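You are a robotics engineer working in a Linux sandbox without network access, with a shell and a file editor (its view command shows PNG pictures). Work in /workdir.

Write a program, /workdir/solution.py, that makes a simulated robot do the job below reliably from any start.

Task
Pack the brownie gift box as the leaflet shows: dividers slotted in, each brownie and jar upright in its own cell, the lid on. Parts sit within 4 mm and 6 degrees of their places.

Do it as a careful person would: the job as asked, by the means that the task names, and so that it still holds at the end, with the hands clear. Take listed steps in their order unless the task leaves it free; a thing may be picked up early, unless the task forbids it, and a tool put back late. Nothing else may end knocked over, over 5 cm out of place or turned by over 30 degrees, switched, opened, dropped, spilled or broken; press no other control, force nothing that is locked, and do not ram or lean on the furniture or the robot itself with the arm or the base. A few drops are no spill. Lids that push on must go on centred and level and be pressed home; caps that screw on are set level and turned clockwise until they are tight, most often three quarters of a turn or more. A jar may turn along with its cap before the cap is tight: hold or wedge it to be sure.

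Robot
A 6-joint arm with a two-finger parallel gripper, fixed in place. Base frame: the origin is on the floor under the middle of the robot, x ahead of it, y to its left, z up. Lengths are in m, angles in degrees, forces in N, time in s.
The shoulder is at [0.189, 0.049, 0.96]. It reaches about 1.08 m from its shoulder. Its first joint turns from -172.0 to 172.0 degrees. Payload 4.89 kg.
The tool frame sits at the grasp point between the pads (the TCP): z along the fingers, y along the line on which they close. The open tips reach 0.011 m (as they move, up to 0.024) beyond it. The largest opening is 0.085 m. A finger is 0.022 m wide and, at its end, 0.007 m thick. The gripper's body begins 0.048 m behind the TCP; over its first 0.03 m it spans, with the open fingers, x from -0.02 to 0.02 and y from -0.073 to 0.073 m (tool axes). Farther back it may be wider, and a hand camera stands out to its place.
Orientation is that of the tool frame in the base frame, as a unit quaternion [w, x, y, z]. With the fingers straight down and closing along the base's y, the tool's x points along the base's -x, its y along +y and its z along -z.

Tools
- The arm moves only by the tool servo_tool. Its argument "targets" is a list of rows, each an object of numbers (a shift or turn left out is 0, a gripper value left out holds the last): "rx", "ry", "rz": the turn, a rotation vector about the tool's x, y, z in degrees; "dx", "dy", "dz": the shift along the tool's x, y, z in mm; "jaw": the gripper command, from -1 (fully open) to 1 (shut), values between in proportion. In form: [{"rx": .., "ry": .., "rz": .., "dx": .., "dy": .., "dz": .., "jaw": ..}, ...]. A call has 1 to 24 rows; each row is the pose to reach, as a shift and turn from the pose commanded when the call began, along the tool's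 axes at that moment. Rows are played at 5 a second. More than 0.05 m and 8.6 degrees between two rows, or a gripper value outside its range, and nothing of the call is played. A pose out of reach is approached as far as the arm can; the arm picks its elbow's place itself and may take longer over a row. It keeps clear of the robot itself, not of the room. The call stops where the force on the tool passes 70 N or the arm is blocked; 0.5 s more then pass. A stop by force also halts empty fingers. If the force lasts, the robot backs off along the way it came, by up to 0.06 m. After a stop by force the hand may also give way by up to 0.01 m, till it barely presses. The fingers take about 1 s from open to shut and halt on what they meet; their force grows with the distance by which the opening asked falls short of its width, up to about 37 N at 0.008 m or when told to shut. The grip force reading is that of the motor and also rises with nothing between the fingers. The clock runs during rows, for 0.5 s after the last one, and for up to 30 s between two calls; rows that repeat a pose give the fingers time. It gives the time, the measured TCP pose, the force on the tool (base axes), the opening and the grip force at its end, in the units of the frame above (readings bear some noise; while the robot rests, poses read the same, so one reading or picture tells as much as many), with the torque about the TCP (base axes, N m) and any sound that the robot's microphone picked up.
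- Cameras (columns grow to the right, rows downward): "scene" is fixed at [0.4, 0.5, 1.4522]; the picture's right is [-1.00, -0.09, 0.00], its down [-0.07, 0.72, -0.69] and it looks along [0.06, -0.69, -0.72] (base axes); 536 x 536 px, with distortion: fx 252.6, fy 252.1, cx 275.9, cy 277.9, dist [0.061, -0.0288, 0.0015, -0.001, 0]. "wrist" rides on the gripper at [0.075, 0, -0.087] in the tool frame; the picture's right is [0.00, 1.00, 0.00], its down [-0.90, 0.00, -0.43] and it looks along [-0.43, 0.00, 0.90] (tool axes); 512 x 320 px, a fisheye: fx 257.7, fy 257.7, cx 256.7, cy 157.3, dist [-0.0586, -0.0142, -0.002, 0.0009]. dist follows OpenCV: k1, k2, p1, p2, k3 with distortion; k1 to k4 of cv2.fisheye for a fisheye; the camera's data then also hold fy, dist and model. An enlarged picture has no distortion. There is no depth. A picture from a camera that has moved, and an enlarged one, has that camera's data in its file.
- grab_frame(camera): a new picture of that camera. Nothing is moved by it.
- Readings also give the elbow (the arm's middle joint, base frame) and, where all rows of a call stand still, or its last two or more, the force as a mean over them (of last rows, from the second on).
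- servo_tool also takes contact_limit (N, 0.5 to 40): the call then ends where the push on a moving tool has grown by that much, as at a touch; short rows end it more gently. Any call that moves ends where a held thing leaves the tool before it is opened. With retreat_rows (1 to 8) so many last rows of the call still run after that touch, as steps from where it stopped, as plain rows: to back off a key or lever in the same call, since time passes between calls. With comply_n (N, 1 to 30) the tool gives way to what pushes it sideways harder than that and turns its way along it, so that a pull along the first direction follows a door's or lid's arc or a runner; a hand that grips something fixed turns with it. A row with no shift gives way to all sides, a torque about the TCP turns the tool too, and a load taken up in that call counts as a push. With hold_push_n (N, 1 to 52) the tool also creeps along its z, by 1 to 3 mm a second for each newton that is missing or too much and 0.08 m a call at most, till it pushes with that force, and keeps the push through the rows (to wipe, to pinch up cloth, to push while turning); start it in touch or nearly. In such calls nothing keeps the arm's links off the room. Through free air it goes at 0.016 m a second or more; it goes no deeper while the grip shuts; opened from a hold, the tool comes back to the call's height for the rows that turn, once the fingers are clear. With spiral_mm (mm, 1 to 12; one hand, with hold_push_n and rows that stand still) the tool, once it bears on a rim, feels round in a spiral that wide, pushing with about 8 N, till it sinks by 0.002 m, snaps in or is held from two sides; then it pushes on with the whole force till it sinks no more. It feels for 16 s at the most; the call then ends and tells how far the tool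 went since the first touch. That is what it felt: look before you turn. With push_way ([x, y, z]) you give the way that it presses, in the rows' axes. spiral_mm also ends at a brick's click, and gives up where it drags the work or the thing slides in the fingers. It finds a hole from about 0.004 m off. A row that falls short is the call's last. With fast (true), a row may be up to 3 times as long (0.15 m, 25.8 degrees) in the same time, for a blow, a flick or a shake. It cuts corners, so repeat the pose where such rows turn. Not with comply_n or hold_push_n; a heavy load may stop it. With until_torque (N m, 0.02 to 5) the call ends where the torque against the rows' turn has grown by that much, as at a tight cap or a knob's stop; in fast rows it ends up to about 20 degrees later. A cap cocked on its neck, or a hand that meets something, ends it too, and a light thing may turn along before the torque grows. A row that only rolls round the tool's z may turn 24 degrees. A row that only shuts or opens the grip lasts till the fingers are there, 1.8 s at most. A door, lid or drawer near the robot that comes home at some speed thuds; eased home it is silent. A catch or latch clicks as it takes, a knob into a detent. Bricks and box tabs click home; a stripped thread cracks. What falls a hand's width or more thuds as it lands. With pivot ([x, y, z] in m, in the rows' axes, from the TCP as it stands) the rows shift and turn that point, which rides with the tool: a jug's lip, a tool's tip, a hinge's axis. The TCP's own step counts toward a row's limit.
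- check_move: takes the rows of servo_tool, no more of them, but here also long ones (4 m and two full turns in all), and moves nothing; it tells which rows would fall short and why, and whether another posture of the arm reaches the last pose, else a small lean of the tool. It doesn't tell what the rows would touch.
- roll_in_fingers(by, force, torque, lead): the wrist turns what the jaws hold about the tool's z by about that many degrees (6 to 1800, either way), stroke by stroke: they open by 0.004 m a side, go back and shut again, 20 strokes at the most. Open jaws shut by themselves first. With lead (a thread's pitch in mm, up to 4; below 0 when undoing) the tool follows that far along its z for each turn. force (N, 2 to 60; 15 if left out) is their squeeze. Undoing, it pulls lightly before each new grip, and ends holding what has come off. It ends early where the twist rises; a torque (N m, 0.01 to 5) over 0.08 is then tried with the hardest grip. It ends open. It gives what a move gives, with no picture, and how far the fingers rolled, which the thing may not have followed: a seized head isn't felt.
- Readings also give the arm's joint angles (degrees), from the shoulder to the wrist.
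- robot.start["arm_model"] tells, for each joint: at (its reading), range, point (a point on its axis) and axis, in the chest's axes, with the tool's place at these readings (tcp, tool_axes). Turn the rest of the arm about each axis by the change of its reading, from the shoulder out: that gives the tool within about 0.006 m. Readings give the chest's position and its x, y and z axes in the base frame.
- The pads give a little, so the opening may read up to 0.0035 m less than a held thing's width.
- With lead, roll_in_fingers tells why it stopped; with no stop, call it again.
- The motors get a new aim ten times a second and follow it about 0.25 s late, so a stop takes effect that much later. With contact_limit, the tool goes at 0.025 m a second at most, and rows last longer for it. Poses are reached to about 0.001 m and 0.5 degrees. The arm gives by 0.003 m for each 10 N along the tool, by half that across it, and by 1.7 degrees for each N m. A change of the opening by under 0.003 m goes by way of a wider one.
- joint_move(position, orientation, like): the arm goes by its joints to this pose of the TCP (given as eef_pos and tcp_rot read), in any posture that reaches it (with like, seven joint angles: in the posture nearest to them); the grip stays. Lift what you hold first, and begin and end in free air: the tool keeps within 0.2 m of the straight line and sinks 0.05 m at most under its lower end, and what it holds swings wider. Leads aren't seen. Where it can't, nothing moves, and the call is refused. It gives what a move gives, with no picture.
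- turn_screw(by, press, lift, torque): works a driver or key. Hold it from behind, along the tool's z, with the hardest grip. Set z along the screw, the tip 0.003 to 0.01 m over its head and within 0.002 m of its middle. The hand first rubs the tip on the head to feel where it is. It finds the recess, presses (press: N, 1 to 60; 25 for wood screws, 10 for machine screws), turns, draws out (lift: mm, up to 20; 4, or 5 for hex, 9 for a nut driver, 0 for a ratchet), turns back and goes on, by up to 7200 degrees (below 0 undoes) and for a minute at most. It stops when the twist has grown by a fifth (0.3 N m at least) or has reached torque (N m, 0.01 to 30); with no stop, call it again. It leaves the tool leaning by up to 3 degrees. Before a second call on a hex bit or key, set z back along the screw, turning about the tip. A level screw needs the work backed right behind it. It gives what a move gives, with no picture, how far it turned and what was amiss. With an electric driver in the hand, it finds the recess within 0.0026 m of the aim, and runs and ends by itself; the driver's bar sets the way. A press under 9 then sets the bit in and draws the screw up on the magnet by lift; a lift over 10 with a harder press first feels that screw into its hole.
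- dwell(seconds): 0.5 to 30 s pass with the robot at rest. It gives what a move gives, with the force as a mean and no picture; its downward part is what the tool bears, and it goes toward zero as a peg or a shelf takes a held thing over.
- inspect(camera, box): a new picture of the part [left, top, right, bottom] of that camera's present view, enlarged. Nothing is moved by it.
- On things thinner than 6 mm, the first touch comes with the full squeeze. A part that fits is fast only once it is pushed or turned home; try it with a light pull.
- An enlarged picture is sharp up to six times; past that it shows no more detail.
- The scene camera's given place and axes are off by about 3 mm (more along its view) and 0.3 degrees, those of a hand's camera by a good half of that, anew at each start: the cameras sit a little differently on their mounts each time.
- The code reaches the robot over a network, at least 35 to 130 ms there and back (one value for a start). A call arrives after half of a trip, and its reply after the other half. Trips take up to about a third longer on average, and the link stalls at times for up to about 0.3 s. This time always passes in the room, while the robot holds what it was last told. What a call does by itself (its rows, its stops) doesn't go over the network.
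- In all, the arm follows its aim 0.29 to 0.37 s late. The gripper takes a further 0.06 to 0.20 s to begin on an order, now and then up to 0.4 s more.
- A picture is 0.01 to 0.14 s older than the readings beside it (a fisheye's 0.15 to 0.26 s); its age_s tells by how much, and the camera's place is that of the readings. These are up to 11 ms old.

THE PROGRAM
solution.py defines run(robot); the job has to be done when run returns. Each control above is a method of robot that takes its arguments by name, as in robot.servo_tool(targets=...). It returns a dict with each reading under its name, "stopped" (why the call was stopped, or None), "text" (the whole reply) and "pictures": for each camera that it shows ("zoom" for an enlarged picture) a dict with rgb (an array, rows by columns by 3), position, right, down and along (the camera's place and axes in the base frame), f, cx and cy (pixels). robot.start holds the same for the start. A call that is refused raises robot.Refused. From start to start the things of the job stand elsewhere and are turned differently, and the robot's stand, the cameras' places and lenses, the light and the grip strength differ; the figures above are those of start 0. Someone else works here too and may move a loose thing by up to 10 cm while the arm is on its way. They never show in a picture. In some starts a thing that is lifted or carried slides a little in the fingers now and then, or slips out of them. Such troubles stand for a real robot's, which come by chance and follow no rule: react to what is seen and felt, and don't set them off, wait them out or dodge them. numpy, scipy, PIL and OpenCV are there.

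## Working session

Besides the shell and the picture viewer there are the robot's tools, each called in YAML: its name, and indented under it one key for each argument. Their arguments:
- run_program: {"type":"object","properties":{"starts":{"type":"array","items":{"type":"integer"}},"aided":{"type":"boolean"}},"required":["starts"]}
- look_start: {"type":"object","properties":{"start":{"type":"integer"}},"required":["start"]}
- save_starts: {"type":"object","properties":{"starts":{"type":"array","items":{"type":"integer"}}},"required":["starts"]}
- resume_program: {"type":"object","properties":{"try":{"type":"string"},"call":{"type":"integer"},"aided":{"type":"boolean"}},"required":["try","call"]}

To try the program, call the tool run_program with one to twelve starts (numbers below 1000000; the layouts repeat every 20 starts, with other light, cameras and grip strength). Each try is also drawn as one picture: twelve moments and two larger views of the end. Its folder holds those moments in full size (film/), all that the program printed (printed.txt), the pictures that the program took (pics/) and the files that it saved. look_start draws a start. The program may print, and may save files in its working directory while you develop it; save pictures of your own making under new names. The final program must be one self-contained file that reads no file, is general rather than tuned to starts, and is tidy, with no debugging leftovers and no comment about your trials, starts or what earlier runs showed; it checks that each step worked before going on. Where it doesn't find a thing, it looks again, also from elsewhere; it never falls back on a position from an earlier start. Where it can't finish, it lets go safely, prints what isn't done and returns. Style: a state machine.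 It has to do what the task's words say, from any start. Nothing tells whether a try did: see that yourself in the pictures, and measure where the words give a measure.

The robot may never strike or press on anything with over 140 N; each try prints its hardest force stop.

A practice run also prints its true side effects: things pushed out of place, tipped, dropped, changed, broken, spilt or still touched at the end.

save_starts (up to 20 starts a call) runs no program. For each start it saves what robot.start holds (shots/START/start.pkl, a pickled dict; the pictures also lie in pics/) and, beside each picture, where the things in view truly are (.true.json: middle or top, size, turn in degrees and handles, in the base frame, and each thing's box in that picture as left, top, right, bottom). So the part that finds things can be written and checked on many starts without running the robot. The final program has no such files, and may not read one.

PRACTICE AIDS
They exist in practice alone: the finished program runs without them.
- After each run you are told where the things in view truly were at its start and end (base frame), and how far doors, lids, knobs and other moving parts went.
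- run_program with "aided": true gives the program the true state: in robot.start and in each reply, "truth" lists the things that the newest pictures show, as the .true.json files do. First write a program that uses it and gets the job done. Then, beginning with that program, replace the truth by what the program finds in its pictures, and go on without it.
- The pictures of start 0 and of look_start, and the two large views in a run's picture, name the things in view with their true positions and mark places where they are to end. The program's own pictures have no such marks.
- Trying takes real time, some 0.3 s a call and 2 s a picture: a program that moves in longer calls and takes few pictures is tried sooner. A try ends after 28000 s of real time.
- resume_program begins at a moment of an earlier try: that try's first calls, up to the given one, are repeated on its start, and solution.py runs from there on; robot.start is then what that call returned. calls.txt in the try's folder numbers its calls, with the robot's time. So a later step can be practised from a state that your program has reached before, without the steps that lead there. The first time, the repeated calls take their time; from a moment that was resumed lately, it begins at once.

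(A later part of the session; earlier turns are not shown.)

```bash
cd /workdir && cat src/60_parts.py src/65_find.py
```

```text
# ---------------------------------------------------------------- the box and the fixtures
# The box frame lies in the middle of the rim: x across the box, away from the robot, y along it.

TABLE_HEIGHT = 0.74
RIM_HEIGHT, BOX_DEPTH = 46 * MM, 38 * MM
BOX_HALF, BOX_INNER = np.array([82.5, 107.5]) * MM, np.array([73.5, 98.5]) * MM
PITCH, SLOT_WIDTH, SLOT_DEPTH = 50 * MM, 4 * MM, 5.5 * MM
LEAFLET_WIDTH, LEAFLET_HEIGHT, LEAFLET_LEAN = 0.42, 0.30, 30
RACK_HALF, RACK_HEIGHT, RACK_TOP = np.array([55, 84]) * MM, 18 * MM, 40 * MM
RACK_PLACES = [("long", 72 * MM), ("long", 36 * MM), ("short", 0), ("short", -36 * MM), ("short", -72 * MM)]


@functools.cache
def box_outline(slots):
    outline = Outline()
    for axis, side in itertools.product((0, 1), (1, -1)):
        out, along = np.eye(3)[axis] * side, np.eye(3)[1 - axis]
        outer, inner, length = BOX_HALF[axis], BOX_INNER[axis], BOX_HALF[1 - axis] - 6 * MM
        outline.line(out * outer - along * length, out * outer + along * length, 24, out, 1, "rim")
        cells = 4 - axis
        for middle in (np.arange(cells) - (cells - 1) / 2) * PITCH:
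            outline.line(out * inner + along * (middle - 18 * MM), out * inner + along * (middle + 18 * MM),
                         5, -out, 1, "rim", face=-out)
        for middle in (np.arange(cells - 1) - (cells - 2) / 2) * PITCH * slots:
            for wall in (1, -1) * slots:
                at = along * (middle + wall * SLOT_WIDTH / 2)
                outline.line(at + out * (inner + MM), at + out * (inner + SLOT_DEPTH - MM), 3,
                             -along * wall, 1, "slot")
    return outline


def box_walls(box):
    inner, outer = np.array([*BOX_INNER, 0]), np.array([*BOX_HALF, 0])
    return [Block.between(out * inner - along * outer - UP * BOX_DEPTH, (out + along) * outer, box)
            for out, along in SIDES]


def leaflet_outline():
    outline, half = Outline(), LEAFLET_WIDTH / 2
    slope = turn(y=LEAFLET_LEAN)[:3, 2]
    outline.line((0, -half, 0), (0, half, 0), 30, (-1, 0, 0))
    for side in (1, -1):
        foot = np.array([0, side * half, 0])
        outline.line(foot, foot + slope * LEAFLET_HEIGHT / 2, 20, (0, side, 0))
    return outline


# ---------------------------------------------------------------- the loose parts

PAD_HALF_WIDTH = 11 * MM


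class Hold(collections.namedtuple("Hold", "cost yaw tilt twist roll opening width bite offset")):
    """A way to pinch a part. The fingers close along the part's y axis turned by `yaw`, lean by
    `tilt` about that line, and reach `bite` below the top, `offset` from its middle.
    `twist` and `roll` are slight misalignments; the closing fingers take out the twist."""

    def tool(self, shut=False):
        """The tool in the part's frame, before or after the fingers have shut."""
        along = PAD_HALF_WIDTH * np.sin(np.radians(self.tilt))
        askew = turn(z=0 if shut else self.twist) @ turn(x=self.roll)
        return (turn(z=self.yaw) @ askew @ shift(along - self.offset, 0, abs(along) - self.bite)
                @ FINGERS_DOWN @ turn(y=-self.tilt) @ shift(z=-tip_reach(self.width)))


class Part:
    """A loose thing of the job. Its frame lies in the middle of its top face."""

    turns = (0, 180)

    def __init__(self, kind, place):
        self.kind, self.pose = kind, place
        self.blocks = [Block.between((*-self.half, -self.height), (*self.half, 0), place)]

    def at(self, place):
        return type(self)(self.kind, place)

    def bounds(self, margin=0.0):
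        return apply(self.blocks[0].frame, corners(self.blocks[0].half + (margin, margin, 0)))

    def top(self):
        grid = np.array([(x, y, 0) for x in np.linspace(-1, 1, 6) for y in np.linspace(-1, 1, 4)])
        return apply(self.pose, grid * (*self.half - MM, 0))

    def squeeze(self, hold):
        """The opening to ask for."""
        return 0.0

    def slid(self, view, frame, slides, swings):
        """Poses that the part may have slid to between the fingers."""
        return [shift(*slide * MM) @ about(frame[:3, 3], turn(*view.tool[:3, 1] * swing)) @ frame
                for slide in slides for swing in swings]


class Divider(Part):
    height, press, slack = 35 * MM, 12, 16 * MM

    def __init__(self, kind, place):
        self.half = np.array([103 if kind == "long" else 78, 1.5]) * MM
        self.outline = self.shape(*self.half)
        super().__init__(kind, place)

    @staticmethod
    @functools.cache
    def shape(length, skin):
        outline = Outline()
        for side in (1, -1):
            for start in np.arange(-2, 2) * PITCH:
                a, b = np.clip([start + 6 * MM, start + PITCH - 6 * MM], 9 * MM - length, length - 9 * MM)
                outline.line((a, side * skin, 0), (b, side * skin, 0), 8, (0, side, 0), tag="top")
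            for end in (length, -length):
                outline.line((0.92 * end, side * skin, 0), (end, side * skin, 0), 3, (0, side, 0), tag="tip")
            outline.line((side * length, -skin / 2, 0), (side * length, skin / 2, 0), 4, (side, 0, 0),
                         tag="end", face=(side, 0, 1))
        return outline

    def holds(self):
        offset = PITCH / 2 if self.kind == "long" else 0
        return [Hold(0, yaw, 0, 0, 0, 16 * MM, 3 * MM, 18 * MM, offset) for yaw in self.turns]

    def fit_ends(self, views, start, spread, reaches, blocks=()):
        """Slides the outline along the divider until it ends where the divider does."""
        fits = {x: Fit(views, self.outline, start @ shift(x * MM), spread, reaches, blocks) for x in range(-12, 13, 4)}
        return fits[max(fits, key=lambda x: sum(map(fits[x].support, ("top", "tip", "end"))) - abs(x) / 60)]

    def fit_standing(self, views, blocks):
        starts, spread = [self.pose @ shift(y=y * MM) for y in (0, 3, -3, 6, -6)], (4, 4, 0.3, 0.01, 0.01, 2)
        rough = best_fit(views, self.outline, starts, (0.01, *spread[1:]), (4, 2.5, 1.2), blocks)
        return self.fit_ends(views, rough.pose, spread, (2.5, 1.2, 0.8), blocks)

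    def fit_held(self, view):
        return self.fit_ends([view], self.pose, (3, 2, 0.01, 0.01, 0.01, 1), (2.5, 1.2, 0.6, 0.4))

    def fit_seated(self, view, blocks):
        starts = [self.pose @ shift(y=y * MM) for y in (0, 1, -1)]
        return best_fit([view], self.outline, starts, (1, 1, 0.01, 0.01, 0.01, 1), (1.5, 1, 0.7), blocks)


class Sweet(Part):
    """A brownie or a jar."""

    turns, press, slack = (0, 90, 180, 270), 0, 2.5 * MM

    def __init__(self, kind, place):
        self.round = kind == "jar"
        self.width, self.height = (39 * MM, 34 * MM) if self.round else (41 * MM, 30 * MM)
        self.half, self.outline = np.full(2, self.width / 2), self.shape(self.round)
        super().__init__(kind, place)

    @staticmethod
    @functools.cache
    def shape(round_, glare=False):
        if round_:
            outline = Outline().ring(19 * MM, 0, "top", UP, 0.8 * MM).ring(19 * MM, -8.7 * MM, "seam", -UP)
            outline.ring(19.65 * MM, -15.8 * MM, "side", sign=1).ring(19.65 * MM, -27 * MM, "side", sign=-1)
            return outline.ring(19.65 * MM, -34 * MM, "side", -UP, 4 * MM)
        half = (20.1 * MM, 20.1 * MM)
        outline = Outline().slab(half, -1.1 * MM, -5.2 * MM, 1.5 * MM, ("top", "", "seam"))
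        if glare:
            outline.rectangle((18.6 * MM, 18.6 * MM), 0, 8, 1, "glare")
        return outline.slab(half, -5.2 * MM, -30 * MM, 1.5 * MM, ("", "side", "side"))

    def holds(self):
        yaws, twists = (range(0, 360, 15), (0,)) if self.round else (self.turns, (0, 12, -12, 24, -24))
        return [Hold(abs(tilt) / 10 + abs(twist) / 5 + abs(roll) / 3 + 1.5 * (margin < 14), yaw, tilt, twist, roll,
                     self.width + round(margin + 0.6 * abs(twist) + 0.3 * abs(roll)) * MM, self.width, 12 * MM, 0)
                for yaw, tilt, twist, roll, margin in itertools.product(
                    yaws, range(-50, 51, 10), twists, (0, 8, -8, 16, -16), (14, 9))]

    def squeeze(self, hold):
        return hold.width - 4 * MM

    def fit_standing(self, views, blocks):
        middle = shift(z=-self.height / 2)
        upright = shift(*self.pose[:3, 3]) @ turn(z=heading(self.pose))
        starts = [self.pose] + [upright @ shift(z=z * MM) for z in (0, 4, -4)]
        starts += [upright @ middle @ turn(*8 * out) @ inv(middle) for out, _ in SIDES]
        return best_fit(views, self.outline, starts, (6, 6, 6, 8, 8, 5), (6, 4, 2.5, 1.2), blocks)

    def fit_held(self, view):
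        starts = self.slid(view, self.pose, np.outer((0, -4, -8), UP), (0, 10, -10, 20, -20))
        rough = best_fit([view], self.outline, starts, (6, 6, 6, 8, 8, 5), (6, 4, 2.5, 1.2, 0.8)).pose
        across = unit(np.cross(view.tool[:3, 1], rough[:3, 3] - view.eye))
        starts = self.slid(view, rough, np.outer((0, 3, -3), across), (0, 5, -5, 12, -12))
        return best_fit([view], self.outline, starts, (6, 6, 6, 8, 8, 5), (2.5, 1.5, 1, 0.8))

    def fit_seated(self, view, blocks):
        starts = [self.pose @ shift(x * MM, y * MM) for x in (0, 2, -2) for y in (0, 2, -2)]
        starts += [] if self.round else [self.pose @ turn(z=yaw) for yaw in (6, -6)]
        outline, spin = self.shape(self.round, glare=self.kind == "toffee"), 0.01 if self.round else 4
        return best_fit([view], outline, starts, (2, 2, 0.01, 0.01, 0.01, spin), (2, 1.2, 0.8), blocks)


class Lid(Part):
    half, height, border = np.array([85.5, 110.5]) * MM, 18 * MM, 18.45 * MM
    press, slack = 20, 9 * MM
    bow = np.array([25, 8.9, 22]) * MM
    outline = (Outline().slab(half, 0, -height, 0, ("top", "", "side"))
               .rectangle(half - border, 0, 16, 1, "top"))

    def __init__(self, kind, place):
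        super().__init__(kind, place)
        self.blocks.append(Block.between(self.bow * (-1, -1, 0), self.bow, place))

    def holds(self):
        return [Hold(abs(tilt) / 10 + 3 * (yaw % 180 > 0), yaw, tilt, 0, 0, width + 16 * MM, width, -4 * MM, 0)
                for yaw, width in zip((0, 90, 180, 270), 2 * self.bow[[1, 0, 1, 0]]) for tilt in range(-50, 51, 5)]

    def fit_standing(self, views, blocks):
        return Fit(views, self.outline, self.pose, (8, 8, 3, 2, 2, 4), (9, 5, 2.5, 1.2), blocks)

    def fit_held(self, view):
        starts = self.slid(view, self.pose, np.outer((0, -6), UP), (0, 6, -6, 12, -12))
        return best_fit([view], self.outline, starts, (6, 6, 6, 6, 6, 3), (6, 4, 2.5, 1.2, 0.8))

    def fit_seated(self, view, blocks):
        return self.fit_standing([view], blocks)


def packing_order():
    """The leaflet's steps: each part with its place in the box frame."""
    level = shift(z=Divider.height - BOX_DEPTH)
    steps = [Divider("long", level @ shift(x * PITCH) @ turn(z=90)) for x in (-0.5, 0.5)]
    steps += [Divider("short", level @ shift(y=y * PITCH)) for y in (0, -1, 1)]
    cells = dict(jar=[(0, 0.5)], toffee=[(1, 0.5), (0, 1.5)], pistachio=[(1, -0.5)],
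                 raspberry=[(1, 1.5)], blondie=[(1, -1.5)])
    for kind, places in cells.items():
        for place, side in itertools.product(places, (1, -1)):
            sweet = Sweet(kind, shift(*side * PITCH * np.array(place), -BOX_DEPTH))
            steps.append(sweet.at(sweet.pose @ shift(z=sweet.height)))
    return steps + [Lid("lid", shift(z=2 * MM))]

# ---------------------------------------------------------------- finding things

WHITE_OVER_TABLE = np.array([0.10, 0.08])
HUES = {"raspberry": 10, "toffee": -55, "jar": -77, "pistachio": -100}


def tints(image):
    """Red and blue against green, from log colours: these do not change with shade."""
    return image[..., ::2] - image[..., 1:2]


def along_lines(image, lines, yaw, chart):
    return cv2.filter2D(image.astype(np.float32), -1, line_kernel(lines, yaw, chart.step),
                        borderType=cv2.BORDER_CONSTANT)


def find_box(views, chart, yaws, count=1):
    """The places that best match the box's bright rim: (score, pose)."""
    scores = 0
    for view in views:
        image, valid = view.flatten(chart)
        band = rectangle_scores(image.mean(2), valid, chart, (BOX_HALF + BOX_INNER) / 2, 9 * MM, 0.15, yaws)
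        scores = scores + np.maximum(band, 0)
    return peaks(scores, chart, yaws, 0.1, count)


def fit_box(views, guess):
    """The box's exact pose, together with the camera's place on its mount."""
    starts = [guess] + [guess @ shift(*corner) for corner in corners(4 * MM)]
    return best_fit(views, box_outline(True), starts, (5, 5, 5, 0.01, 0.01, 2), (6, 4, 2.5, 1.5, 1, 0.7), calibrate=True)


def find_white(view, table):
    """The tint that white has in this light, judged from the green table around the box."""
    image, valid = view.flatten(Chart(table, (-0.2, 0.2), (-0.45, 0.45), 4 * MM))
    found = tints(image)[valid]
    rank = np.argsort(found[:, 0])
    return np.median(found[rank[len(rank) // 10:len(rank) // 3]], 0) + WHITE_OVER_TABLE


def bare_table(views, chart, white):
    """1 where the chart shows the table's green, -1 where it shows something else."""
    total = 0
    for view in views:
        image, valid = view.flatten(chart)
        red = tints(cv2.blur(image, (3, 3)))[..., 0] - white[0]
        total = total + np.clip(-1 - red / (WHITE_OVER_TABLE[0] / 2), -1, 1) * valid
    return np.clip(total, -1, 1)


def find_side_walls(views, table, white):
    """Blocks for whatever stands beyond the table's ends, as far as these are in view."""
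    chart = Chart(table, (-0.18, 0.18), (-0.8, 0.8), 2 * MM)
    green = bare_table(views, chart, white)
    y = chart.local[0, :, 1][(green > 0).mean(0) > 0.15]
    return [Block.between((-0.2, end, -0.1), (1, end + side, 1), table)
            for end, side in ((y.min(), -1), (y.max(), 1))]


def find_leaflet(views, table, white):
    chart, yaws = Chart(table, (0.05, 0.5), (-0.6, 0.5), 4 * MM), np.arange(-30, 31, 2.0)
    green, half = bare_table(views, chart, white), LEAFLET_WIDTH / 2
    lines = [((x, -half), (x, half), weight) for x, weight in ((-0.01, 0.3), (0.01, -0.2), (0.04, -0.2))]
    lines += [((0, side * (half + gap)), (0.03, side * (half + gap)), weight)
              for side in (1, -1) for gap, weight in ((0.015, 0.075), (-0.01, -0.075))]
    score, place = peaks(np.array([along_lines(green, lines, yaw, chart) for yaw in yaws]), chart, yaws, 0.1, 1)[0]
    return Fit(views, leaflet_outline(), place, (15, 15, 0.1, 0.01, 0.01, 3), (8, 4, 2)).pose if score > 0.4 else None


def goldness(colours, white):
    return np.clip((white[1] - tints(colours)[..., 1]) / 0.5, 0, 1)


def golden(views, points, white):
    """How golden these points look, from 0 to 1, in the view that shows it best."""
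    return max((goldness(logs(view.sample(view.project(points))), white)[seen].mean()
                for view in views if (seen := view.sees(points)).mean() > 0.5), default=0)


def find_rack(views, chart, yaws, white, blocks, places):
    """The rack's frame at the dividers' tops, given the places that still hold a divider."""
    gold, count = 0, 0
    for view in views:
        image, valid = view.flatten(chart, blocks)
        gold = gold + goldness(image, white) * valid
        count = count + valid
    gold, lines = gold / np.maximum(count, 1), []
    for kind, y in places:
        half = Divider(kind, np.eye(4)).half[0]
        lines += [((-half, y), (half, y), 1)] + [((-half, y + gap), (half, y + gap), -0.3) for gap in (-0.018, 0.018)]
        for side, (gap, weight) in itertools.product((1, -1), ((-0.012, 0.2), (0.012, -0.2))):
            lines.append(((side * half, y), (side * (half + gap), y), weight))
    scores = np.array([along_lines(gold, lines, yaw, chart) for yaw in yaws]) / len(places)
    (score, place), = peaks(scores, chart, yaws, 0.1, 1)
    DBG.log('      rack', round(score, 2), DBG.P(place))  # DBG
    return place if score > 0.35 else None


def find_lid(views, chart, blocks):
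    scores, yaws = 0, np.arange(-90, 90, 3.0)
    for view in views:
        image, valid = view.flatten(chart, blocks)
        band = rectangle_scores(tints(image)[..., 0], valid, chart, Lid.half - Lid.border / 2, Lid.border, 0.25, yaws)
        scores = np.maximum(scores, band)
    (score, place), = peaks(scores, chart, yaws, 0.1, 1)
    fit = Lid("lid", place).fit_standing(views, blocks)
    DBG.log('      lid', round(score, 2), round(fit.support("top"), 2), DBG.P(fit.pose))  # DBG
    return [Lid("lid", fit.pose)] if score > 0.5 and fit.support("top") > 0.5 else []


def sweet_shapes(view, chart, blocks):
    """Places on the chart's plane that are bordered like a brownie or a jar: (score, pose, round)."""
    chart = chart.seen_in(view)
    if chart is None:
        return []
    image, valid = view.flatten(chart, blocks)
    slope_x, slope_y = np.gradient(cv2.GaussianBlur(image, (0, 0), 0.8), axis=(0, 1))
    yaws, half, radius = np.arange(0, 90, 7.5), 20.1 * MM, 19 * MM
    squares, arcs = [], np.zeros((4, *valid.shape))
    for yaw in yaws:
        c, s = np.cos(np.radians(yaw)), np.sin(np.radians(yaw))
        first, second = (np.sqrt(np.square(slope_x * p + slope_y * q) @ np.ones(3)) for p, q in ((c, s), (-s, c)))
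        square = 1
        for side in range(4):
            edge, angle = np.tanh(np.maximum((first - second) * (-1) ** side, 0) / 0.08) * valid, yaw + 90 * side
            square = square * (0.03 + along_lines(edge, [((half, -0.017), (half, 0.017), 1)], angle, chart))
            arcs[side] += along_lines(edge, [((radius, -MM), (radius, MM), 1 / len(yaws))], angle, chart)
        squares.append(square)
    stacks = {False: np.array(squares), True: (arcs + 0.03).prod(0, keepdims=True)}
    return [(score, place, round_) for round_, scores in stacks.items()
            for score, place in peaks(np.abs(scores) ** 0.25, chart, yaws, 0.012, 25) if score > 0.55]


def top_kind(view, place, round_, white):
    """Names a sweet by its top in one view, as (saturation, kind or None).
    Glare bleaches a glossy top but for its border, so the hue is taken from the richest colours."""
    chart = Chart(place, (-0.01975, 0.02), (-0.01975, 0.02), MM / 2)
    colours, local = (cv2.resize(grid, (40, 40), interpolation=cv2.INTER_AREA)
                      for grid in (logs(view.sample(view.project(chart.points))), chart.local))
    reach = np.linalg.norm(local, 2 if round_ else np.inf, axis=-1) + round_ * MM
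    tint, inner = tints(colours) - white, reach < 16 * MM
    saturation = np.hypot(*np.median(tint[inner], 0))
    richest = np.median(sorted(tint[reach < 20 * MM], key=np.linalg.norm)[-60:], 0)
    hue, kinds = np.degrees(np.arctan2(richest[1], richest[0])), ["jar"]
    if not round_:
        relief = (colours - median_filter(colours, (9, 9, 1)))[inner]
        sector = (np.arctan2(local[..., 1], local[..., 0])[inner] // (np.pi / 4)).astype(int) % 8
        if (np.bincount(sector, np.abs(relief).max(1) > 0.08) > 3).sum() < 7:
            return saturation, None
        darkest = np.percentile(relief[:, 1], 4)
        if darkest < -0.35 and saturation < 0.22 and np.hypot(*richest) < 0.6 and hue < -20:
            return saturation, "blondie"
        kinds = ["raspberry", "pistachio"] * int(darkest < -0.2) + ["toffee"] * int(darkest > -0.4)
    return saturation, next((kind for kind in kinds if np.hypot(*richest) > 0.35 and abs(hue - HUES[kind]) < 20), None)


def sweet_kind(views, place, round_, white, blocks):
    """Names a sweet by the view in which glare bleaches it least."""
    top = apply(place, corners([0.012, 0.012, 0]))
    names = [top_kind(view, place, round_, white) for view in views if view.sees(top, blocks).all()]
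    return max(names, key=lambda name: name[0], default=(0, None))[1]


def find_sweets(views, chart, white, blocks, known=()):
    """The sweets other than the known parts that stand about upright, with their tops near the chart."""
    shapes, found = [shape for view in views for shape in sweet_shapes(view, chart, blocks)], []

    def taken(place):
        middle = apply(place, -15 * MM * UP)
        return any(block.distance(middle) < 8 * MM for block in blocks) or any(
            part.blocks[0].distance(middle) < (18 if isinstance(part, Divider) else 12) * MM for part in (*known, *found))

    for score, place, round_ in sorted(shapes, key=lambda shape: -shape[0]):
        if taken(place) or score < 0.8 and sweet_kind(views, place, round_, white, blocks) is None:
            continue
        fit = Sweet("jar" if round_ else "brownie", place).fit_standing(views, blocks)
        kind = sweet_kind(views, fit.pose, round_, white, blocks)
        DBG.log('      shape', round(score, 2), kind, np.round(fit.pose[:3, 3], 3), round(fit.support("top", "seam"), 2), round(fit.support("side"), 2))  # DBG
        needed = max(0.5, 1.35 - score if kind in ("toffee", "jar") else 0)
        if kind and fit.support("top", "seam") > needed and not taken(fit.pose):
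            found.append(Sweet(kind, fit.pose))
            found[-1].fit, found[-1].score = fit, score  # DBG
    return found
```

```bash
cd /workdir && cat src/70_bench.py
```

```text
# ---------------------------------------------------------------- the work bench

TABLE_SPAN = ((-0.22, 0.52), (-0.52, 0.6))
SURVEY_SPOTS = [(-0.06, 0), (-0.06, -0.27), (0.17, -0.27), (0.17, 0), (0.24, 0.3), (-0.02, 0.28)]


class Setback(Exception):
    """A step did not work out."""


class Bench:
    """What is known of the table and the things on it, and the ways to look at them."""

    def __init__(self, robot):
        self.arm = Arm(robot)
        self.room = Room(self.arm)
        self.box = self.table = self.white = self.rack = self.bare = None
        self.racked = list(RACK_PLACES)
        self.load = None

    def skin(self, opening):
        """Points on the hand and on the part that it carries."""
        blocks = self.load.blocks if self.load else []
        return np.vstack([hand_skin(round(opening, 3)), *(block.skin(0.015) for block in blocks)])

    def move(self, *goals, **options):
        if not self.arm.move(*goals, **options):
            raise Setback("a move was cut short")

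    def go(self, goal, opening=None, skip=()):
        """Takes the hand to `goal` on a clear route."""
        gap, route = self.room.route(self.arm.aim, goal, self.skin(max(self.arm.opening, opening or 0)), skip)
        DBG.log('      route', round(gap * 1000), route and len(route))  # DBG
        if route is None:
            raise Setback("there is no clear way to move")
        self.move(*route, step=45 * MM if gap > 12 * MM else 20 * MM, opening=opening)

    def look_at(self, points, distance, yaws=(), slants=(20, 30, 40, 50)):
        """A picture of these points, taken along one of the given headings if there is room."""
        target = points.mean(0)
        outward = np.degrees(np.arctan2(*(target - self.arm.kinematics.foot)[1::-1]))
        yaws = [*yaws, outward, outward + 30, outward - 30]
        tools = [sighting(target, distance, yaw, slant, 14) for slant in slants for yaw in yaws]
        self.go(self.room.roomiest(tools, self.skin(FULL_OPENING)), FULL_OPENING)
        return self.arm.look(points)

    def look_at_table(self, spot, radius, distance=0.38, yaw=0):
        points = apply(self.table, corners([radius, radius, 0]) + (*spot, 0))
        return self.look_at(points, distance, [heading(self.table) + yaw])

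    def rim_corners(self, margin):
        return apply(self.box, corners([*BOX_HALF + margin, 0]))

    def chart(self, height, step):
        return Chart(self.table @ shift(z=height), *TABLE_SPAN, step)

    def screens(self):
        """The fixtures that can hide a part."""
        return self.room.blocks(skip=["table", "walls", "jig", *self.room.parts])

    def set_box(self, box):
        self.box, self.table = box, box @ shift(z=-RIM_HEIGHT)
        self.room.hub = box @ shift(-0.04, 0, 0.1)
        self.room.fixtures.update(
            table=[Block.between((-0.22, -1, -0.04), (1, 1, 0), self.table)],
            jig=[Block.between((*-BOX_HALF - 0.01, 0), (*BOX_HALF + 0.01, 0.016), self.table)],
            box=[Block.between((*-BOX_HALF, -RIM_HEIGHT), (*BOX_HALF, 0), box)])

    def confirm_box(self, guess):
        """Looks at a supposed place of the box from above; tells whether the box is there."""
        if guess[:3, 0] @ (guess[:3, 3] - self.arm.kinematics.foot) < 0:
            guess = guess @ turn(z=180)
        self.go(sighting(apply(guess, (0.04, -0.03, 0)), 0.42, heading(guess), 22, 18), FULL_OPENING)
        view = self.arm.look(apply(guess, corners([*BOX_HALF + 0.03, 0])))
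        (_, place), = find_box([view], Chart(guess, (-0.15, 0.15), (-0.17, 0.17), 2 * MM), np.arange(-9, 9.1, 1.5))
        fit = Fit([view], box_outline(False), place, (5, 5, 3, 0.01, 0.01, 2), (4, 3, 1.5))
        DBG.log('      box', round(fit.support(), 2), DBG.P(fit.pose))  # DBG
        if fit.support() > 0.5:
            self.set_box(fit.pose)
        return self.box is not None

    def track_box(self, view, blocks=()):
        """Follows the small shifts of the box in its jig."""
        fit = Fit([view], box_outline(False), self.box, (3, 3, 0.01, 0.01, 0.01, 0.5), (3, 1.5, 1, 0.7), blocks)
        DBG.log('      track', round(fit.support(), 2), DBG.P(inv(self.box) @ fit.pose))  # DBG
        if fit.support() > 0.5:
            self.set_box(fit.pose)

    def map_fixtures(self, views, doubt):
        """Enters the walls and the leaflet, whose ends may be out by `doubt`."""
        self.room.fixtures["walls"] = find_side_walls(views, self.table, self.white)
        leaflet = find_leaflet(views, self.table, self.white)
        if leaflet is None:
            raise Setback("the leaflet is not in view")
        half = LEAFLET_WIDTH / 2 + doubt
        self.room.fixtures["leaflet"] = [
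            Block.between((0, -half, 0), (0.01, half, LEAFLET_HEIGHT), leaflet @ turn(y=LEAFLET_LEAN)),
            Block.between((0.06, -half, 0), (0.15, half, 0.09), leaflet)]

    def map_rack(self, views):
        """Enters the rack and the dividers that have not been taken from it."""
        chart, yaws = self.chart(RACK_TOP, 2 * MM), np.arange(-180, 180, 2.0)
        if self.rack is not None:
            chart, yaws = Chart(self.rack, (-0.26, 0.26), (-0.26, 0.26), 2 * MM), np.arange(-30, 31, 2.0)
        rack = find_rack(views, chart, yaws, self.white, self.room.fixtures["box"], self.racked)
        if rack is not None:
            self.room.parts = [part for part in self.room.parts if not self.slots_of(part)]
            self.room.parts += [Divider(kind, rack @ shift(y=y)) for kind, y in self.racked]
            self.rack, self.room.fixtures["rack"] = rack, [
                Block.between((*-RACK_HALF, -RACK_TOP), (*RACK_HALF, RACK_HEIGHT - RACK_TOP), rack)]

    def slots_of(self, part):
        """The entries of `racked` that this part stands for."""
        return [(kind, y) for kind, y in self.racked
                if kind == part.kind and self.rack is not None and apart(self.rack @ shift(y=y), part.pose) < 17 * MM]

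    def map_returned(self, views, kind):
        """Enters dividers that stand in a slot of the rack again."""
        for _, y in RACK_PLACES:
            place = self.rack @ shift(y=y)
            if not any(apart(place, part.pose) < 25 * MM for part in self.room.parts):
                fit = Divider(kind, place).fit_standing(views, self.screens())
                gold = golden(views, Divider(kind, fit.pose).top(), self.white)
                DBG.log('      returned', y, round(fit.support("top"), 2), round(fit.support("end"), 2), round(gold, 2))  # DBG
                if fit.support("top") > 0.6 and fit.support("end") > 0.4 and gold > 0.7:
                    self.room.parts.insert(0, Divider(kind, fit.pose))

    def remeasure(self, part, views):
        """Replaces a mapped part by what these views show of it; returns it, or None if it is gone."""
        self.room.parts.remove(part)
        blocks = self.screens() + [block for other in self.room.parts for block in other.blocks]
        fit = part.fit_standing(views, blocks)
        DBG.log('      remeasure', part.kind, round(fit.support("top", "seam"), 2), round(fit.support("side", "end"), 2), DBG.P(inv(part.pose) @ fit.pose), 'z', round(fit.pose[2, 3] - part.height - .74, 4), 'lean', round(lean(fit.pose), 1))  # DBG
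        if fit.support("top", "seam") < 0.5 or any(apart(fit.pose, other.pose) < 25 * MM for other in self.room.parts):
            return None
        if isinstance(part, Sweet) and sweet_kind(views, fit.pose, part.round, self.white, ()) not in (None, part.kind):
            return None
        self.room.parts.append(part.at(fit.pose))
        return self.room.parts[-1]

    def map_sweets(self, views, sure=()):
        """Checks the mapped parts that these views show, other than the sure ones, and enters new sweets."""
        for part in list(self.room.parts):
            showing = [view for view in views if view.sees(part.top(), self.screens()).mean() > 0.85]
            if showing and part not in sure and not isinstance(part, Divider):
                self.remeasure(part, showing)
        self.room.parts += find_sweets(views, self.chart(0.034, 1.5 * MM), self.white, self.screens(), self.room.parts)

    def map_parts(self, views, wanted):
        """Brings the map up to date, with a search for the wanted kinds of dividers and for the lid."""
        for kind in {"long", "short"} & set(wanted):
            if self.racked:
                self.map_rack(views)
            if self.rack is not None and len(self.racked) < len(RACK_PLACES):
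                self.map_returned(views, kind)
        if "lid" in wanted and not self.mapped("lid"):
            self.room.parts += find_lid(views, self.chart(Lid.height, 3 * MM), self.screens())
        self.map_sweets(views)

    def map_bare_table(self, views):
        """Notes the places around the box where there is plain table to stand a sweet on."""
        chart = Chart(self.table, (-0.22, 0.3), (-0.45, 0.45), 5 * MM)
        plain = cv2.blur(bare_table(views, chart, self.white), (15, 15), borderType=cv2.BORDER_CONSTANT) > 0.9
        self.bare = chart.points[::3, ::3][plain[::3, ::3]]

    def free_spots(self):
        """The plain places on the table, those with the most room around them first."""
        gaps = np.min([block.distance(self.bare + 0.04 * UP) for block in self.room.blocks(skip=["table"])], 0)
        return self.bare[np.argsort(0.1 * np.linalg.norm(self.bare - self.box[:3, 3], axis=1) - gaps.clip(0, 0.1))]

    def mapped(self, kind):
        return [part for part in self.room.parts if part.kind == kind]
```

```bash
cd /workdir && cat src/80_job.py
```

```text
# ---------------------------------------------------------------- the job

MOST_SETBACKS = 8
RELEASE_GAP = 10 * MM
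GIVE = 0.3 * MM  # by how much the arm gives for each newton along the tool
NAMES = {"long": "long divider", "short": "short divider", "toffee": "toffee brownie",
         "pistachio": "pistachio brownie", "raspberry": "raspberry brownie"}


class Packer(Bench):
    """The state machine. Each state does one thing, checks it and returns the next state.
    A state that fails raises Setback, which leads to the state in `fallback`."""

    def __init__(self, robot):
        super().__init__(robot)
        self.robot, self.steps, self.done = robot, packing_order(), []
        self.views = [View(robot.start["pictures"]["scene"]), self.arm.lens]
        self.fallback, self.setbacks, self.nudges = self.look_around, 0, 0
        self.part = self.hold = self.seat_turn = self.last_seen = None
        self.pressed = False

    def run(self, state):
        while state:
            DBG.tag = state.__name__; DBG.log(state.__name__, self.steps[0].kind if self.steps else '', f'#{DBG.ncall}'); DBG.snap(self, state.__name__)  # DBG
            try:
                state = state()
            except (Setback, self.robot.Refused) as setback:
                self.setbacks += 1
                DBG.log('SETBACK', self.arm.reply['time'], state.__name__, self.steps[0].kind if self.steps else '', setback, str(self.arm.reply.get('stopped'))[:30], np.round(apply(inv(self.table), self.arm.tool[:3, 3]) * 1000) if self.box is not None else '')  # DBG
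                state = self.fallback if self.setbacks < MOST_SETBACKS else self.give_up

    @property
    def step(self):
        """The part that is due, at its place in the box."""
        return self.steps[0].at(self.box @ self.steps[0].pose)

    def cell_walls(self):
        return box_walls(self.box) + [part.blocks[0].moved(self.box) for part in self.done if isinstance(part, Divider)]

    # ---- getting to know the table

    def find_box(self):
        chart = Chart(shift(z=TABLE_HEIGHT + RIM_HEIGHT), (-0.3, 1), (-0.9, 0.9), 4 * MM)
        if not any(self.confirm_box(guess) for _, guess in find_box(self.views, chart, np.arange(-90, 90, 3.0), 2)):
            raise Setback("the box is not in view")
        self.views = [self.arm.look()]
        self.white = find_white(self.views[0], self.table)
        self.map_fixtures(self.views, doubt=0.06)
        self.fallback = self.measure_box
        return self.measure_box

    def look_around(self):
        """Takes new pictures from high up, in another direction each time."""
        yaw = (0, -35, 35, -70)[self.setbacks % 4]
        self.box, foot = None, self.arm.kinematics.foot
        self.go(shift(*foot[:2], TABLE_HEIGHT + 0.38) @ turn(z=yaw) @ shift(x=0.42) @ FINGERS_DOWN, FULL_OPENING)
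        self.views = [View(self.robot.grab_frame(camera="scene")["pictures"]["scene"]), self.arm.look()]
        return self.find_box

    def measure_box(self):
        """Measures the box from four sides, together with the camera's place on its mount."""
        views = []
        for yaw, slant, bearing in ((0, 3, 15), (90, 18, 18), (-90, 18, 18), (0, 30, 18)):
            self.go(sighting(self.box[:3, 3], 0.22 + 0.01 * self.setbacks, heading(self.box) + yaw, slant, bearing))
            views.append(self.arm.look(self.rim_corners(6 * MM)))
        fit = fit_box(views, self.box)
        DBG.log('      CAL', round(fit.support('rim'), 2), round(fit.support('slot'), 2), DBG.P(fit.pose), DBG.P(fit.correction))  # DBG
        DBG.save('box', (fit.pose, fit.correction))  # DBG
        if fit.support() < 0.75 - 0.04 * self.setbacks:
            raise Setback("the box could not be measured")
        self.arm.correction = fit.correction
        self.set_box(fit.pose)
        self.fallback = self.survey
        return self.survey

    def survey(self):
        views = [self.look_at_table(spot, 0.2, yaw=10 * self.setbacks) for spot in SURVEY_SPOTS]
        self.map_fixtures(views + self.views, doubt=0.01)
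        self.map_parts(views, ("long", "lid"))
        self.map_bare_table(views)
        DBG.log('      MAP', len(self.room.parts), [part.kind[:4] for part in self.room.parts])  # DBG
        self.fallback, self.setbacks = self.recover, 0
        return self.locate

    # ---- one part after the other

    def locate(self):
        """Hovers over the part that is due and measures it and its neighbours afresh."""
        candidates = self.mapped(self.step.kind)[:1 if isinstance(self.step, Divider) else None]
        if not candidates:
            return self.search
        plans = [(*plan, part) for part in candidates if (plan := self.room.plan_grasp(part))]
        if not plans:
            self.last_seen = candidates[0].pose
            self.room.parts.remove(candidates[0])
            raise Setback("there is no room for the fingers")
        _, hold, part = min(plans, key=lambda plan: plan[0])
        self.last_seen = part.pose
        self.go(shift(z=HOVER) @ part.pose @ hold.tool(), max(hold.opening, 30 * MM))
        view = self.arm.look(part.bounds(0.05 if isinstance(part, Sweet) else 0.015))
        self.part = self.remeasure(part, [view])
        self.map_sweets([view], sure=[self.part])
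        if self.part is None:
            raise Setback("the part is not where it was")
        if apart(part.pose, self.part.pose) > 10 * MM:
            return self.locate
        return self.grasp

    def search(self):
        """Looks for the part that is due: where it was last seen, then all over the table."""
        kind, looks = self.step.kind, [(spot, 0.19, 0.34) for spot in SURVEY_SPOTS]
        if self.last_seen is not None:
            spot = (inv(self.table) @ self.last_seen)[:2, 3]
            looks = [(spot, 0.16, 0.3)] + sorted(looks, key=lambda look: np.linalg.norm(look[0] - spot))
        for spot, radius, distance in looks:
            view = self.look_at_table(spot, radius, distance, yaw=(0, 0, 40, -40)[self.setbacks % 4])
            self.map_parts([view], [kind])
            if len(self.mapped(kind)) >= sum(step.kind == kind for step in self.steps):
                break
        if not self.mapped(kind):
            raise Setback("the part is nowhere to be seen")
        return self.locate

    def grasp(self):
        plan = self.room.plan_grasp(self.part)
        if plan is None:
            raise Setback("there is no room for the fingers")
        self.hold = hold = plan[1]
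        tool = self.part.pose @ hold.tool()
        self.go(shift(z=25 * MM) @ tool, hold.opening, skip=[self.part])
        self.move(tool, contact_limit=6)
        self.arm.grip(self.part.squeeze(hold))
        if not self.holding():
            raise Setback("the fingers did not close on the part")
        self.room.parts.remove(self.part)
        self.pressed = False
        self.part = self.part.at(tool @ inv(hold.tool(shut=True)))
        x, _, z = (inv(self.arm.tool) @ tool)[:3, 3]
        self.load = self.part.at(shift(x, 0, z) @ inv(hold.tool(shut=True)))
        self.racked = [slot for slot in self.racked if slot not in self.slots_of(self.part)]
        self.move(shift(z=20 * MM) @ self.arm.aim, shift(z=HOVER) @ self.arm.aim, step=25 * MM, rest=0)
        return self.carry

    def holding(self):
        return abs(self.arm.opening - self.hold.width) < min(3.5 * MM, self.hold.width / 2) \
            and self.arm.reply["finger_force"] > 4

    def seat_tool(self, yaw):
        """The tool's pose with the load in its place, turned by `yaw`."""
        return self.step.pose @ turn(z=yaw) @ inv(self.load.pose)

    def over_seat(self, yaw, height):
        """The tool's pose with the load over its place and its foot this high above the rim."""
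        return shift(z=height - self.steps[0].pose[2, 3] + self.load.height) @ self.seat_tool(yaw)

    def release_tool(self, yaw):
        """The tool's pose for letting go. The fingers do not fit into a cell and stop just above it."""
        tool = self.seat_tool(yaw)
        if not isinstance(self.step, Sweet):
            return tool
        hand = np.vstack([apply(inv(self.box) @ tool, hand_skin(self.hold.width + gap)) for gap in (0, RELEASE_GAP)])
        hand = hand[(np.abs(hand[:, :2]) < BOX_HALF + 5 * MM).all(1)]
        tops = np.where((np.abs(hand[:, :2]) < BOX_INNER - 2 * MM).all(1), Divider.height - BOX_DEPTH, 0)
        return shift(z=max((tops - hand[:, 2]).max() + 1.2 * MM, 0)) @ tool

    def carry(self):
        now, skin = swing_twist(self.arm.aim @ FINGERS_DOWN)[1], hand_skin(self.hold.opening)

        def merit(yaw):
            tool = self.release_tool(yaw)
            gap = min(self.room.clearance(t, skin, ["box", "jig"]) for t in (tool, self.over_seat(yaw, 25 * MM)))
            swing = abs(wrap(swing_twist(tool @ FINGERS_DOWN)[1] - now))
            return 3 * min(gap, 15 * MM) - (tool @ self.load.pose)[2, 3] - swing / 90 * MM

        self.seat_turn = max(self.step.turns, key=merit)
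        inset = 25 * MM * isinstance(self.load, Divider)  # shows its end against the box's plain floor
        self.go(self.over_seat(self.seat_turn, 25 * MM) @ shift(-inset, inset / 2))
        return self.align

    def align(self):
        """Measures how the part sits between the fingers."""
        part = self.load.at(self.arm.tool @ self.load.pose)
        view = self.arm.look(part.bounds(12 * MM))
        fit = part.fit_held(view)
        DBG.log('      held', round(fit.support(), 2), round(fit.support('end'), 2), DBG.P(inv(part.pose) @ fit.pose))  # DBG
        if fit.support() < 0.72 or isinstance(part, Divider) and fit.support("end") < 0.5 or not self.holding():
            raise Setback("the part is not seen in the fingers")
        self.load = part.at(inv(view.tool) @ fit.pose)
        if isinstance(part, Divider):
            self.track_box(view, part.blocks)
        return self.set_aside if self.hold.roll else self.insert

    def insert(self):
        """Feels the part into its opening, then presses it home or lowers it as far as it goes."""
        yaw, press = self.seat_turn, self.step.press
        goal = self.release_tool(yaw)
        self.move(self.over_seat(yaw, 22 * MM), step=15 * MM)
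        entered = (self.arm.move(self.over_seat(yaw, 4 * MM), step=5 * MM, contact_limit=5)
                   and self.arm.move(self.over_seat(yaw, -6 * MM), step=2 * MM, contact_limit=5))
        if entered:
            self.arm.move(shift(z=-GIVE * 1.3 * press) @ goal, step=5 * MM, contact_limit=press or 5)
        short = self.arm.tool[2, 3] - goal[2, 3]
        DBG.log('      insert', entered, DBG.P(inv(self.step.pose @ turn(z=self.seat_turn)) @ self.arm.tool @ self.load.pose), round(short * 1000, 1), self.arm.force)  # DBG
        if not entered or short > self.step.slack or not self.holding():
            raise Setback("the part did not go in")
        self.pressed = abs(short) < 2.5 * MM
        return self.confirm if isinstance(self.load, Sweet) else self.release

    def confirm(self):
        """Makes sure that a sweet has not caught on an edge and swung round between the fingers."""
        part = self.load.at(self.arm.tool @ self.load.pose)
        view = self.arm.look(part.bounds(12 * MM))
        fit = Fit([view], part.outline, part.pose, (1.5, 1.5, 1.5, 2, 2, 2), (2, 1.2, 0.8), self.cell_walls())
        DBG.log('      confirm', round(fit.support(), 2), DBG.P(inv(part.pose) @ fit.pose))  # DBG
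        if fit.support() < 0.55:
            raise Setback("the part has turned in the fingers")
        return self.release

    def release(self):
        self.arm.grip(self.hold.width + RELEASE_GAP)
        self.load, self.last_seen = None, self.step.pose
        self.move(shift(z=40 * MM) @ self.arm.aim, rest=0)
        return self.check

    def check(self):
        """Looks into the box, from several sides if need be; the step is done if the part sits right."""
        now = swing_twist(self.arm.aim @ FINGERS_DOWN)[1]
        yaws = sorted(heading(self.box) + np.arange(-90, 181, 90), key=lambda yaw: abs(wrap(yaw - now)))
        if not any(self.see_seated(yaws[attempt:], slant) for attempt, slant in enumerate((0, 10, 20))):
            raise Setback("the part is not in its place")
        error = inv(self.step.pose) @ self.part.pose
        if isinstance(self.part, Sweet):
            if self.nudges < 4 and abs(heading(error)) > 3.5:
                return self.square
            if self.nudges < 6 and np.linalg.norm(error[:3, 3]) > 2.8 * MM:
                return self.centre
        elif not self.pressed or error[2, 3] > 3 * MM and self.nudges < 2:
            return self.tamp
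        if np.linalg.norm(error[:3, 3]) > 4 * MM or abs(heading(error)) > 6:
            raise Setback("the part sits askew")
        self.done.append(self.steps.pop(0))
        self.setbacks, self.nudges, self.last_seen = 0, 0, None
        return self.locate if self.steps else self.finish

    def see_seated(self, yaws, slant):
        """Measures the box and the part that is due in it; tells whether that part is there."""
        if isinstance(self.step, Sweet):
            view = self.look_at(self.step.bounds(8 * MM), 0.22, yaws, (slant, slant + 10))
            self.track_box(self.arm.look(self.rim_corners(8 * MM)))
            fit = self.step.fit_seated(view, self.cell_walls())
            seated = sweet_kind([view], fit.pose, self.step.round, self.white, ()) == self.step.kind
        else:
            view = self.look_at(self.rim_corners(8 * MM), 0.25, yaws, (slant + 14, 30))
            if isinstance(self.step, Divider):
                self.track_box(view)
            fit = self.step.fit_seated(view, ())
            seated = isinstance(self.step, Lid) or golden([view], self.step.at(fit.pose).top(), self.white) > 0.5
        step = self.step  # DBG
        DBG.seat(f'{self.arm.reply["time"]:.0f}', step.kind[:4], f'{fit.support("top", "seam"):.1f}', *np.round((inv(step.pose) @ fit.pose)[:2, 3] * 1000, 1), round(heading(inv(step.pose) @ fit.pose)), '' if seated else 'UNNAMED')  # DBG
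        self.part = self.step.at(fit.pose)
        return seated and fit.support("top", "seam") > 0.5

    def facing(self):
        """The number of quarter turns of the part that line it up with the hand, as a turn."""
        yaw = swing_twist(self.arm.aim @ FINGERS_DOWN)[1] - heading(self.step.pose)
        return turn(z=90 * round(yaw / 90))

    def point_at(self, spot):
        """Brings the shut fingers to just above a spot; returns the pose at which they touch it."""
        touch = spot @ shift(z=tip_reach(0)) @ FINGERS_DOWN
        self.nudges += 1
        self.go(shift(z=25 * MM) @ touch, 0.0)
        return touch

    def tamp(self):
        """Presses a divider or the lid home with the finger tips and checks its height by touch."""
        step = self.step
        touch = self.point_at(step.pose @ self.facing() @ shift(z=Lid.bow[2] * isinstance(step, Lid)))
        self.arm.move(shift(z=-GIVE * 1.3 * step.press) @ touch, step=5 * MM, contact_limit=step.press)
        proud = self.arm.tool[2, 3] - touch[2, 3]
        DBG.say('TAMP', round(proud * 1000, 1), end='; ')  # DBG
        self.move(shift(z=40 * MM) @ self.arm.aim, step=20 * MM, rest=0)
        self.pressed = abs(proud) < 3 * MM
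        if not self.pressed:
            self.room.parts.insert(0, step.at(shift(z=proud) @ step.pose))
            raise Setback("the part does not go home")
        return self.check

    def centre(self):
        """Draws a sweet to the middle of its cell."""
        return self.drag(np.eye(4), np.eye(4))

    def square(self):
        """Draws a turned brownie by its trailing side into a corner of its cell, whose walls square it."""
        side = np.sign(heading(inv(self.step.pose) @ self.part.pose))
        return self.drag(shift(-3 * MM, 11 * MM * side), shift(6 * MM, 4 * MM * side))

    def drag(self, spot, goal):
        """Moves a sweet to `goal` in its cell with a light touch of the shut fingers on a spot of its top."""
        now, wanted = self.part.pose @ self.facing(), self.step.pose @ self.facing() @ goal
        self.arm.move(shift(z=1.5 * MM) @ self.point_at(now @ spot), step=6 * MM, contact_limit=3)
        self.arm.follow([self.arm.aim] * 6, hold_push_n=4)
        self.arm.move(wanted @ inv(now) @ self.arm.aim, step=MM, hold_push_n=4)
        self.move(shift(z=40 * MM) @ self.arm.aim, step=20 * MM, rest=0)
        return self.check

    # ---- setbacks and the end

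    def recover(self):
        if self.load and self.holding():
            if isinstance(self.load, Sweet) and self.setbacks % 2 == 0:
                return self.set_aside
            return self.put_back if self.setbacks == 5 else self.lift_out
        dropped, self.load = self.load, None
        if self.arm.opening < FULL_OPENING - 5 * MM and self.hold:
            self.arm.grip(max(self.hold.opening, self.arm.opening))
        if dropped:
            self.last_seen = self.arm.tool
        self.rise()
        if dropped and apart(self.last_seen, self.step.pose) < 0.08:
            return self.check
        return self.locate if self.last_seen is None else self.search

    def rise(self):
        self.arm.move(shift(z=max(self.room.hub[2, 3] - 0.03 - self.arm.aim[2, 3], 0)) @ self.arm.aim, step=20 * MM)

    def lift_out(self):
        self.rise()
        return self.level if isinstance(self.load, Divider) else self.carry

    def level(self):
        """Stands a divider on the box's near wall and takes a new grip, in case it has slid."""
        wall = self.box @ shift(-(BOX_HALF[0] + BOX_INNER[0]) / 2, 0, Divider.height) @ turn(z=90)
        now = swing_twist(self.arm.aim @ FINGERS_DOWN)[1]
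        upright = inv(self.hold.tool(shut=True))
        tool = min((wall @ turn(z=yaw) @ inv(upright) for yaw in self.load.turns),
                   key=lambda tool: abs(wrap(swing_twist(tool @ FINGERS_DOWN)[1] - now)))
        self.go(shift(z=30 * MM) @ tool)
        self.arm.move(tool, step=4 * MM, contact_limit=4)
        self.arm.grip(self.hold.width + 3.5 * MM)
        self.move(tool, step=4 * MM, contact_limit=8)
        self.arm.grip(0)
        self.load = self.load.at(shift(z=self.arm.tool[2, 3] - tool[2, 3]) @ upright)
        self.move(shift(z=25 * MM) @ self.arm.aim, step=15 * MM, rest=0)
        return self.carry

    def set_aside(self):
        """Stands a sweet in the open, where it can be taken with a better hold."""
        yaw = heading(self.arm.aim @ self.load.pose)
        tools = [shift(*spot + self.load.height * UP) @ turn(z=yaw + change) @ inv(self.load.pose)
                 for spot in self.free_spots()[:40:4] for change in (0, 45, -45, 90, -90, 180)]
        skin = hand_skin(self.hold.opening)
        tool = max(tools, key=lambda tool: min(self.room.clearance(tool, skin, ["table"]), self.room.ENOUGH))
        self.part = self.load.at(tool @ self.load.pose)
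        return self.put_back

    def put_back(self):
        """Sets the part down at its place on the table."""
        tool = self.part.pose @ inv(self.load.pose)
        self.rise()
        self.go(shift(z=HOVER) @ tool)
        self.arm.move(shift(z=-3 * MM) @ tool, step=5 * MM, contact_limit=3)
        if self.arm.tool[2, 3] > tool[2, 3] + 14 * MM and self.setbacks < MOST_SETBACKS:
            self.bare = self.bare[np.linalg.norm(self.bare - self.part.pose[:3, 3], axis=1) > 0.08]
            raise Setback("something is in the way")
        self.arm.grip(self.hold.opening)
        self.load, self.last_seen = None, self.part.pose
        self.rise()
        self.room.parts.insert(0, self.part)
        return self.locate

    def give_up(self):
        try:
            if self.load and self.holding():
                self.put_back()
            self.load = None
            self.arm.grip(max(self.arm.opening, self.hold.opening if self.hold else 0))
            self.rise()
        except (Setback, self.robot.Refused):
            print("The hand could not be brought clear.")
        print("Not done:", ", ".join(NAMES.get(step.kind, step.kind) for step in self.steps))

    def finish(self):
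        print("The box is packed and its lid is on.")


def run(robot):
    DBG.save('start', robot.start); robot = DBG.Count(robot)  # DBG
    packer = Packer(robot)
    packer.run(packer.find_box)
```

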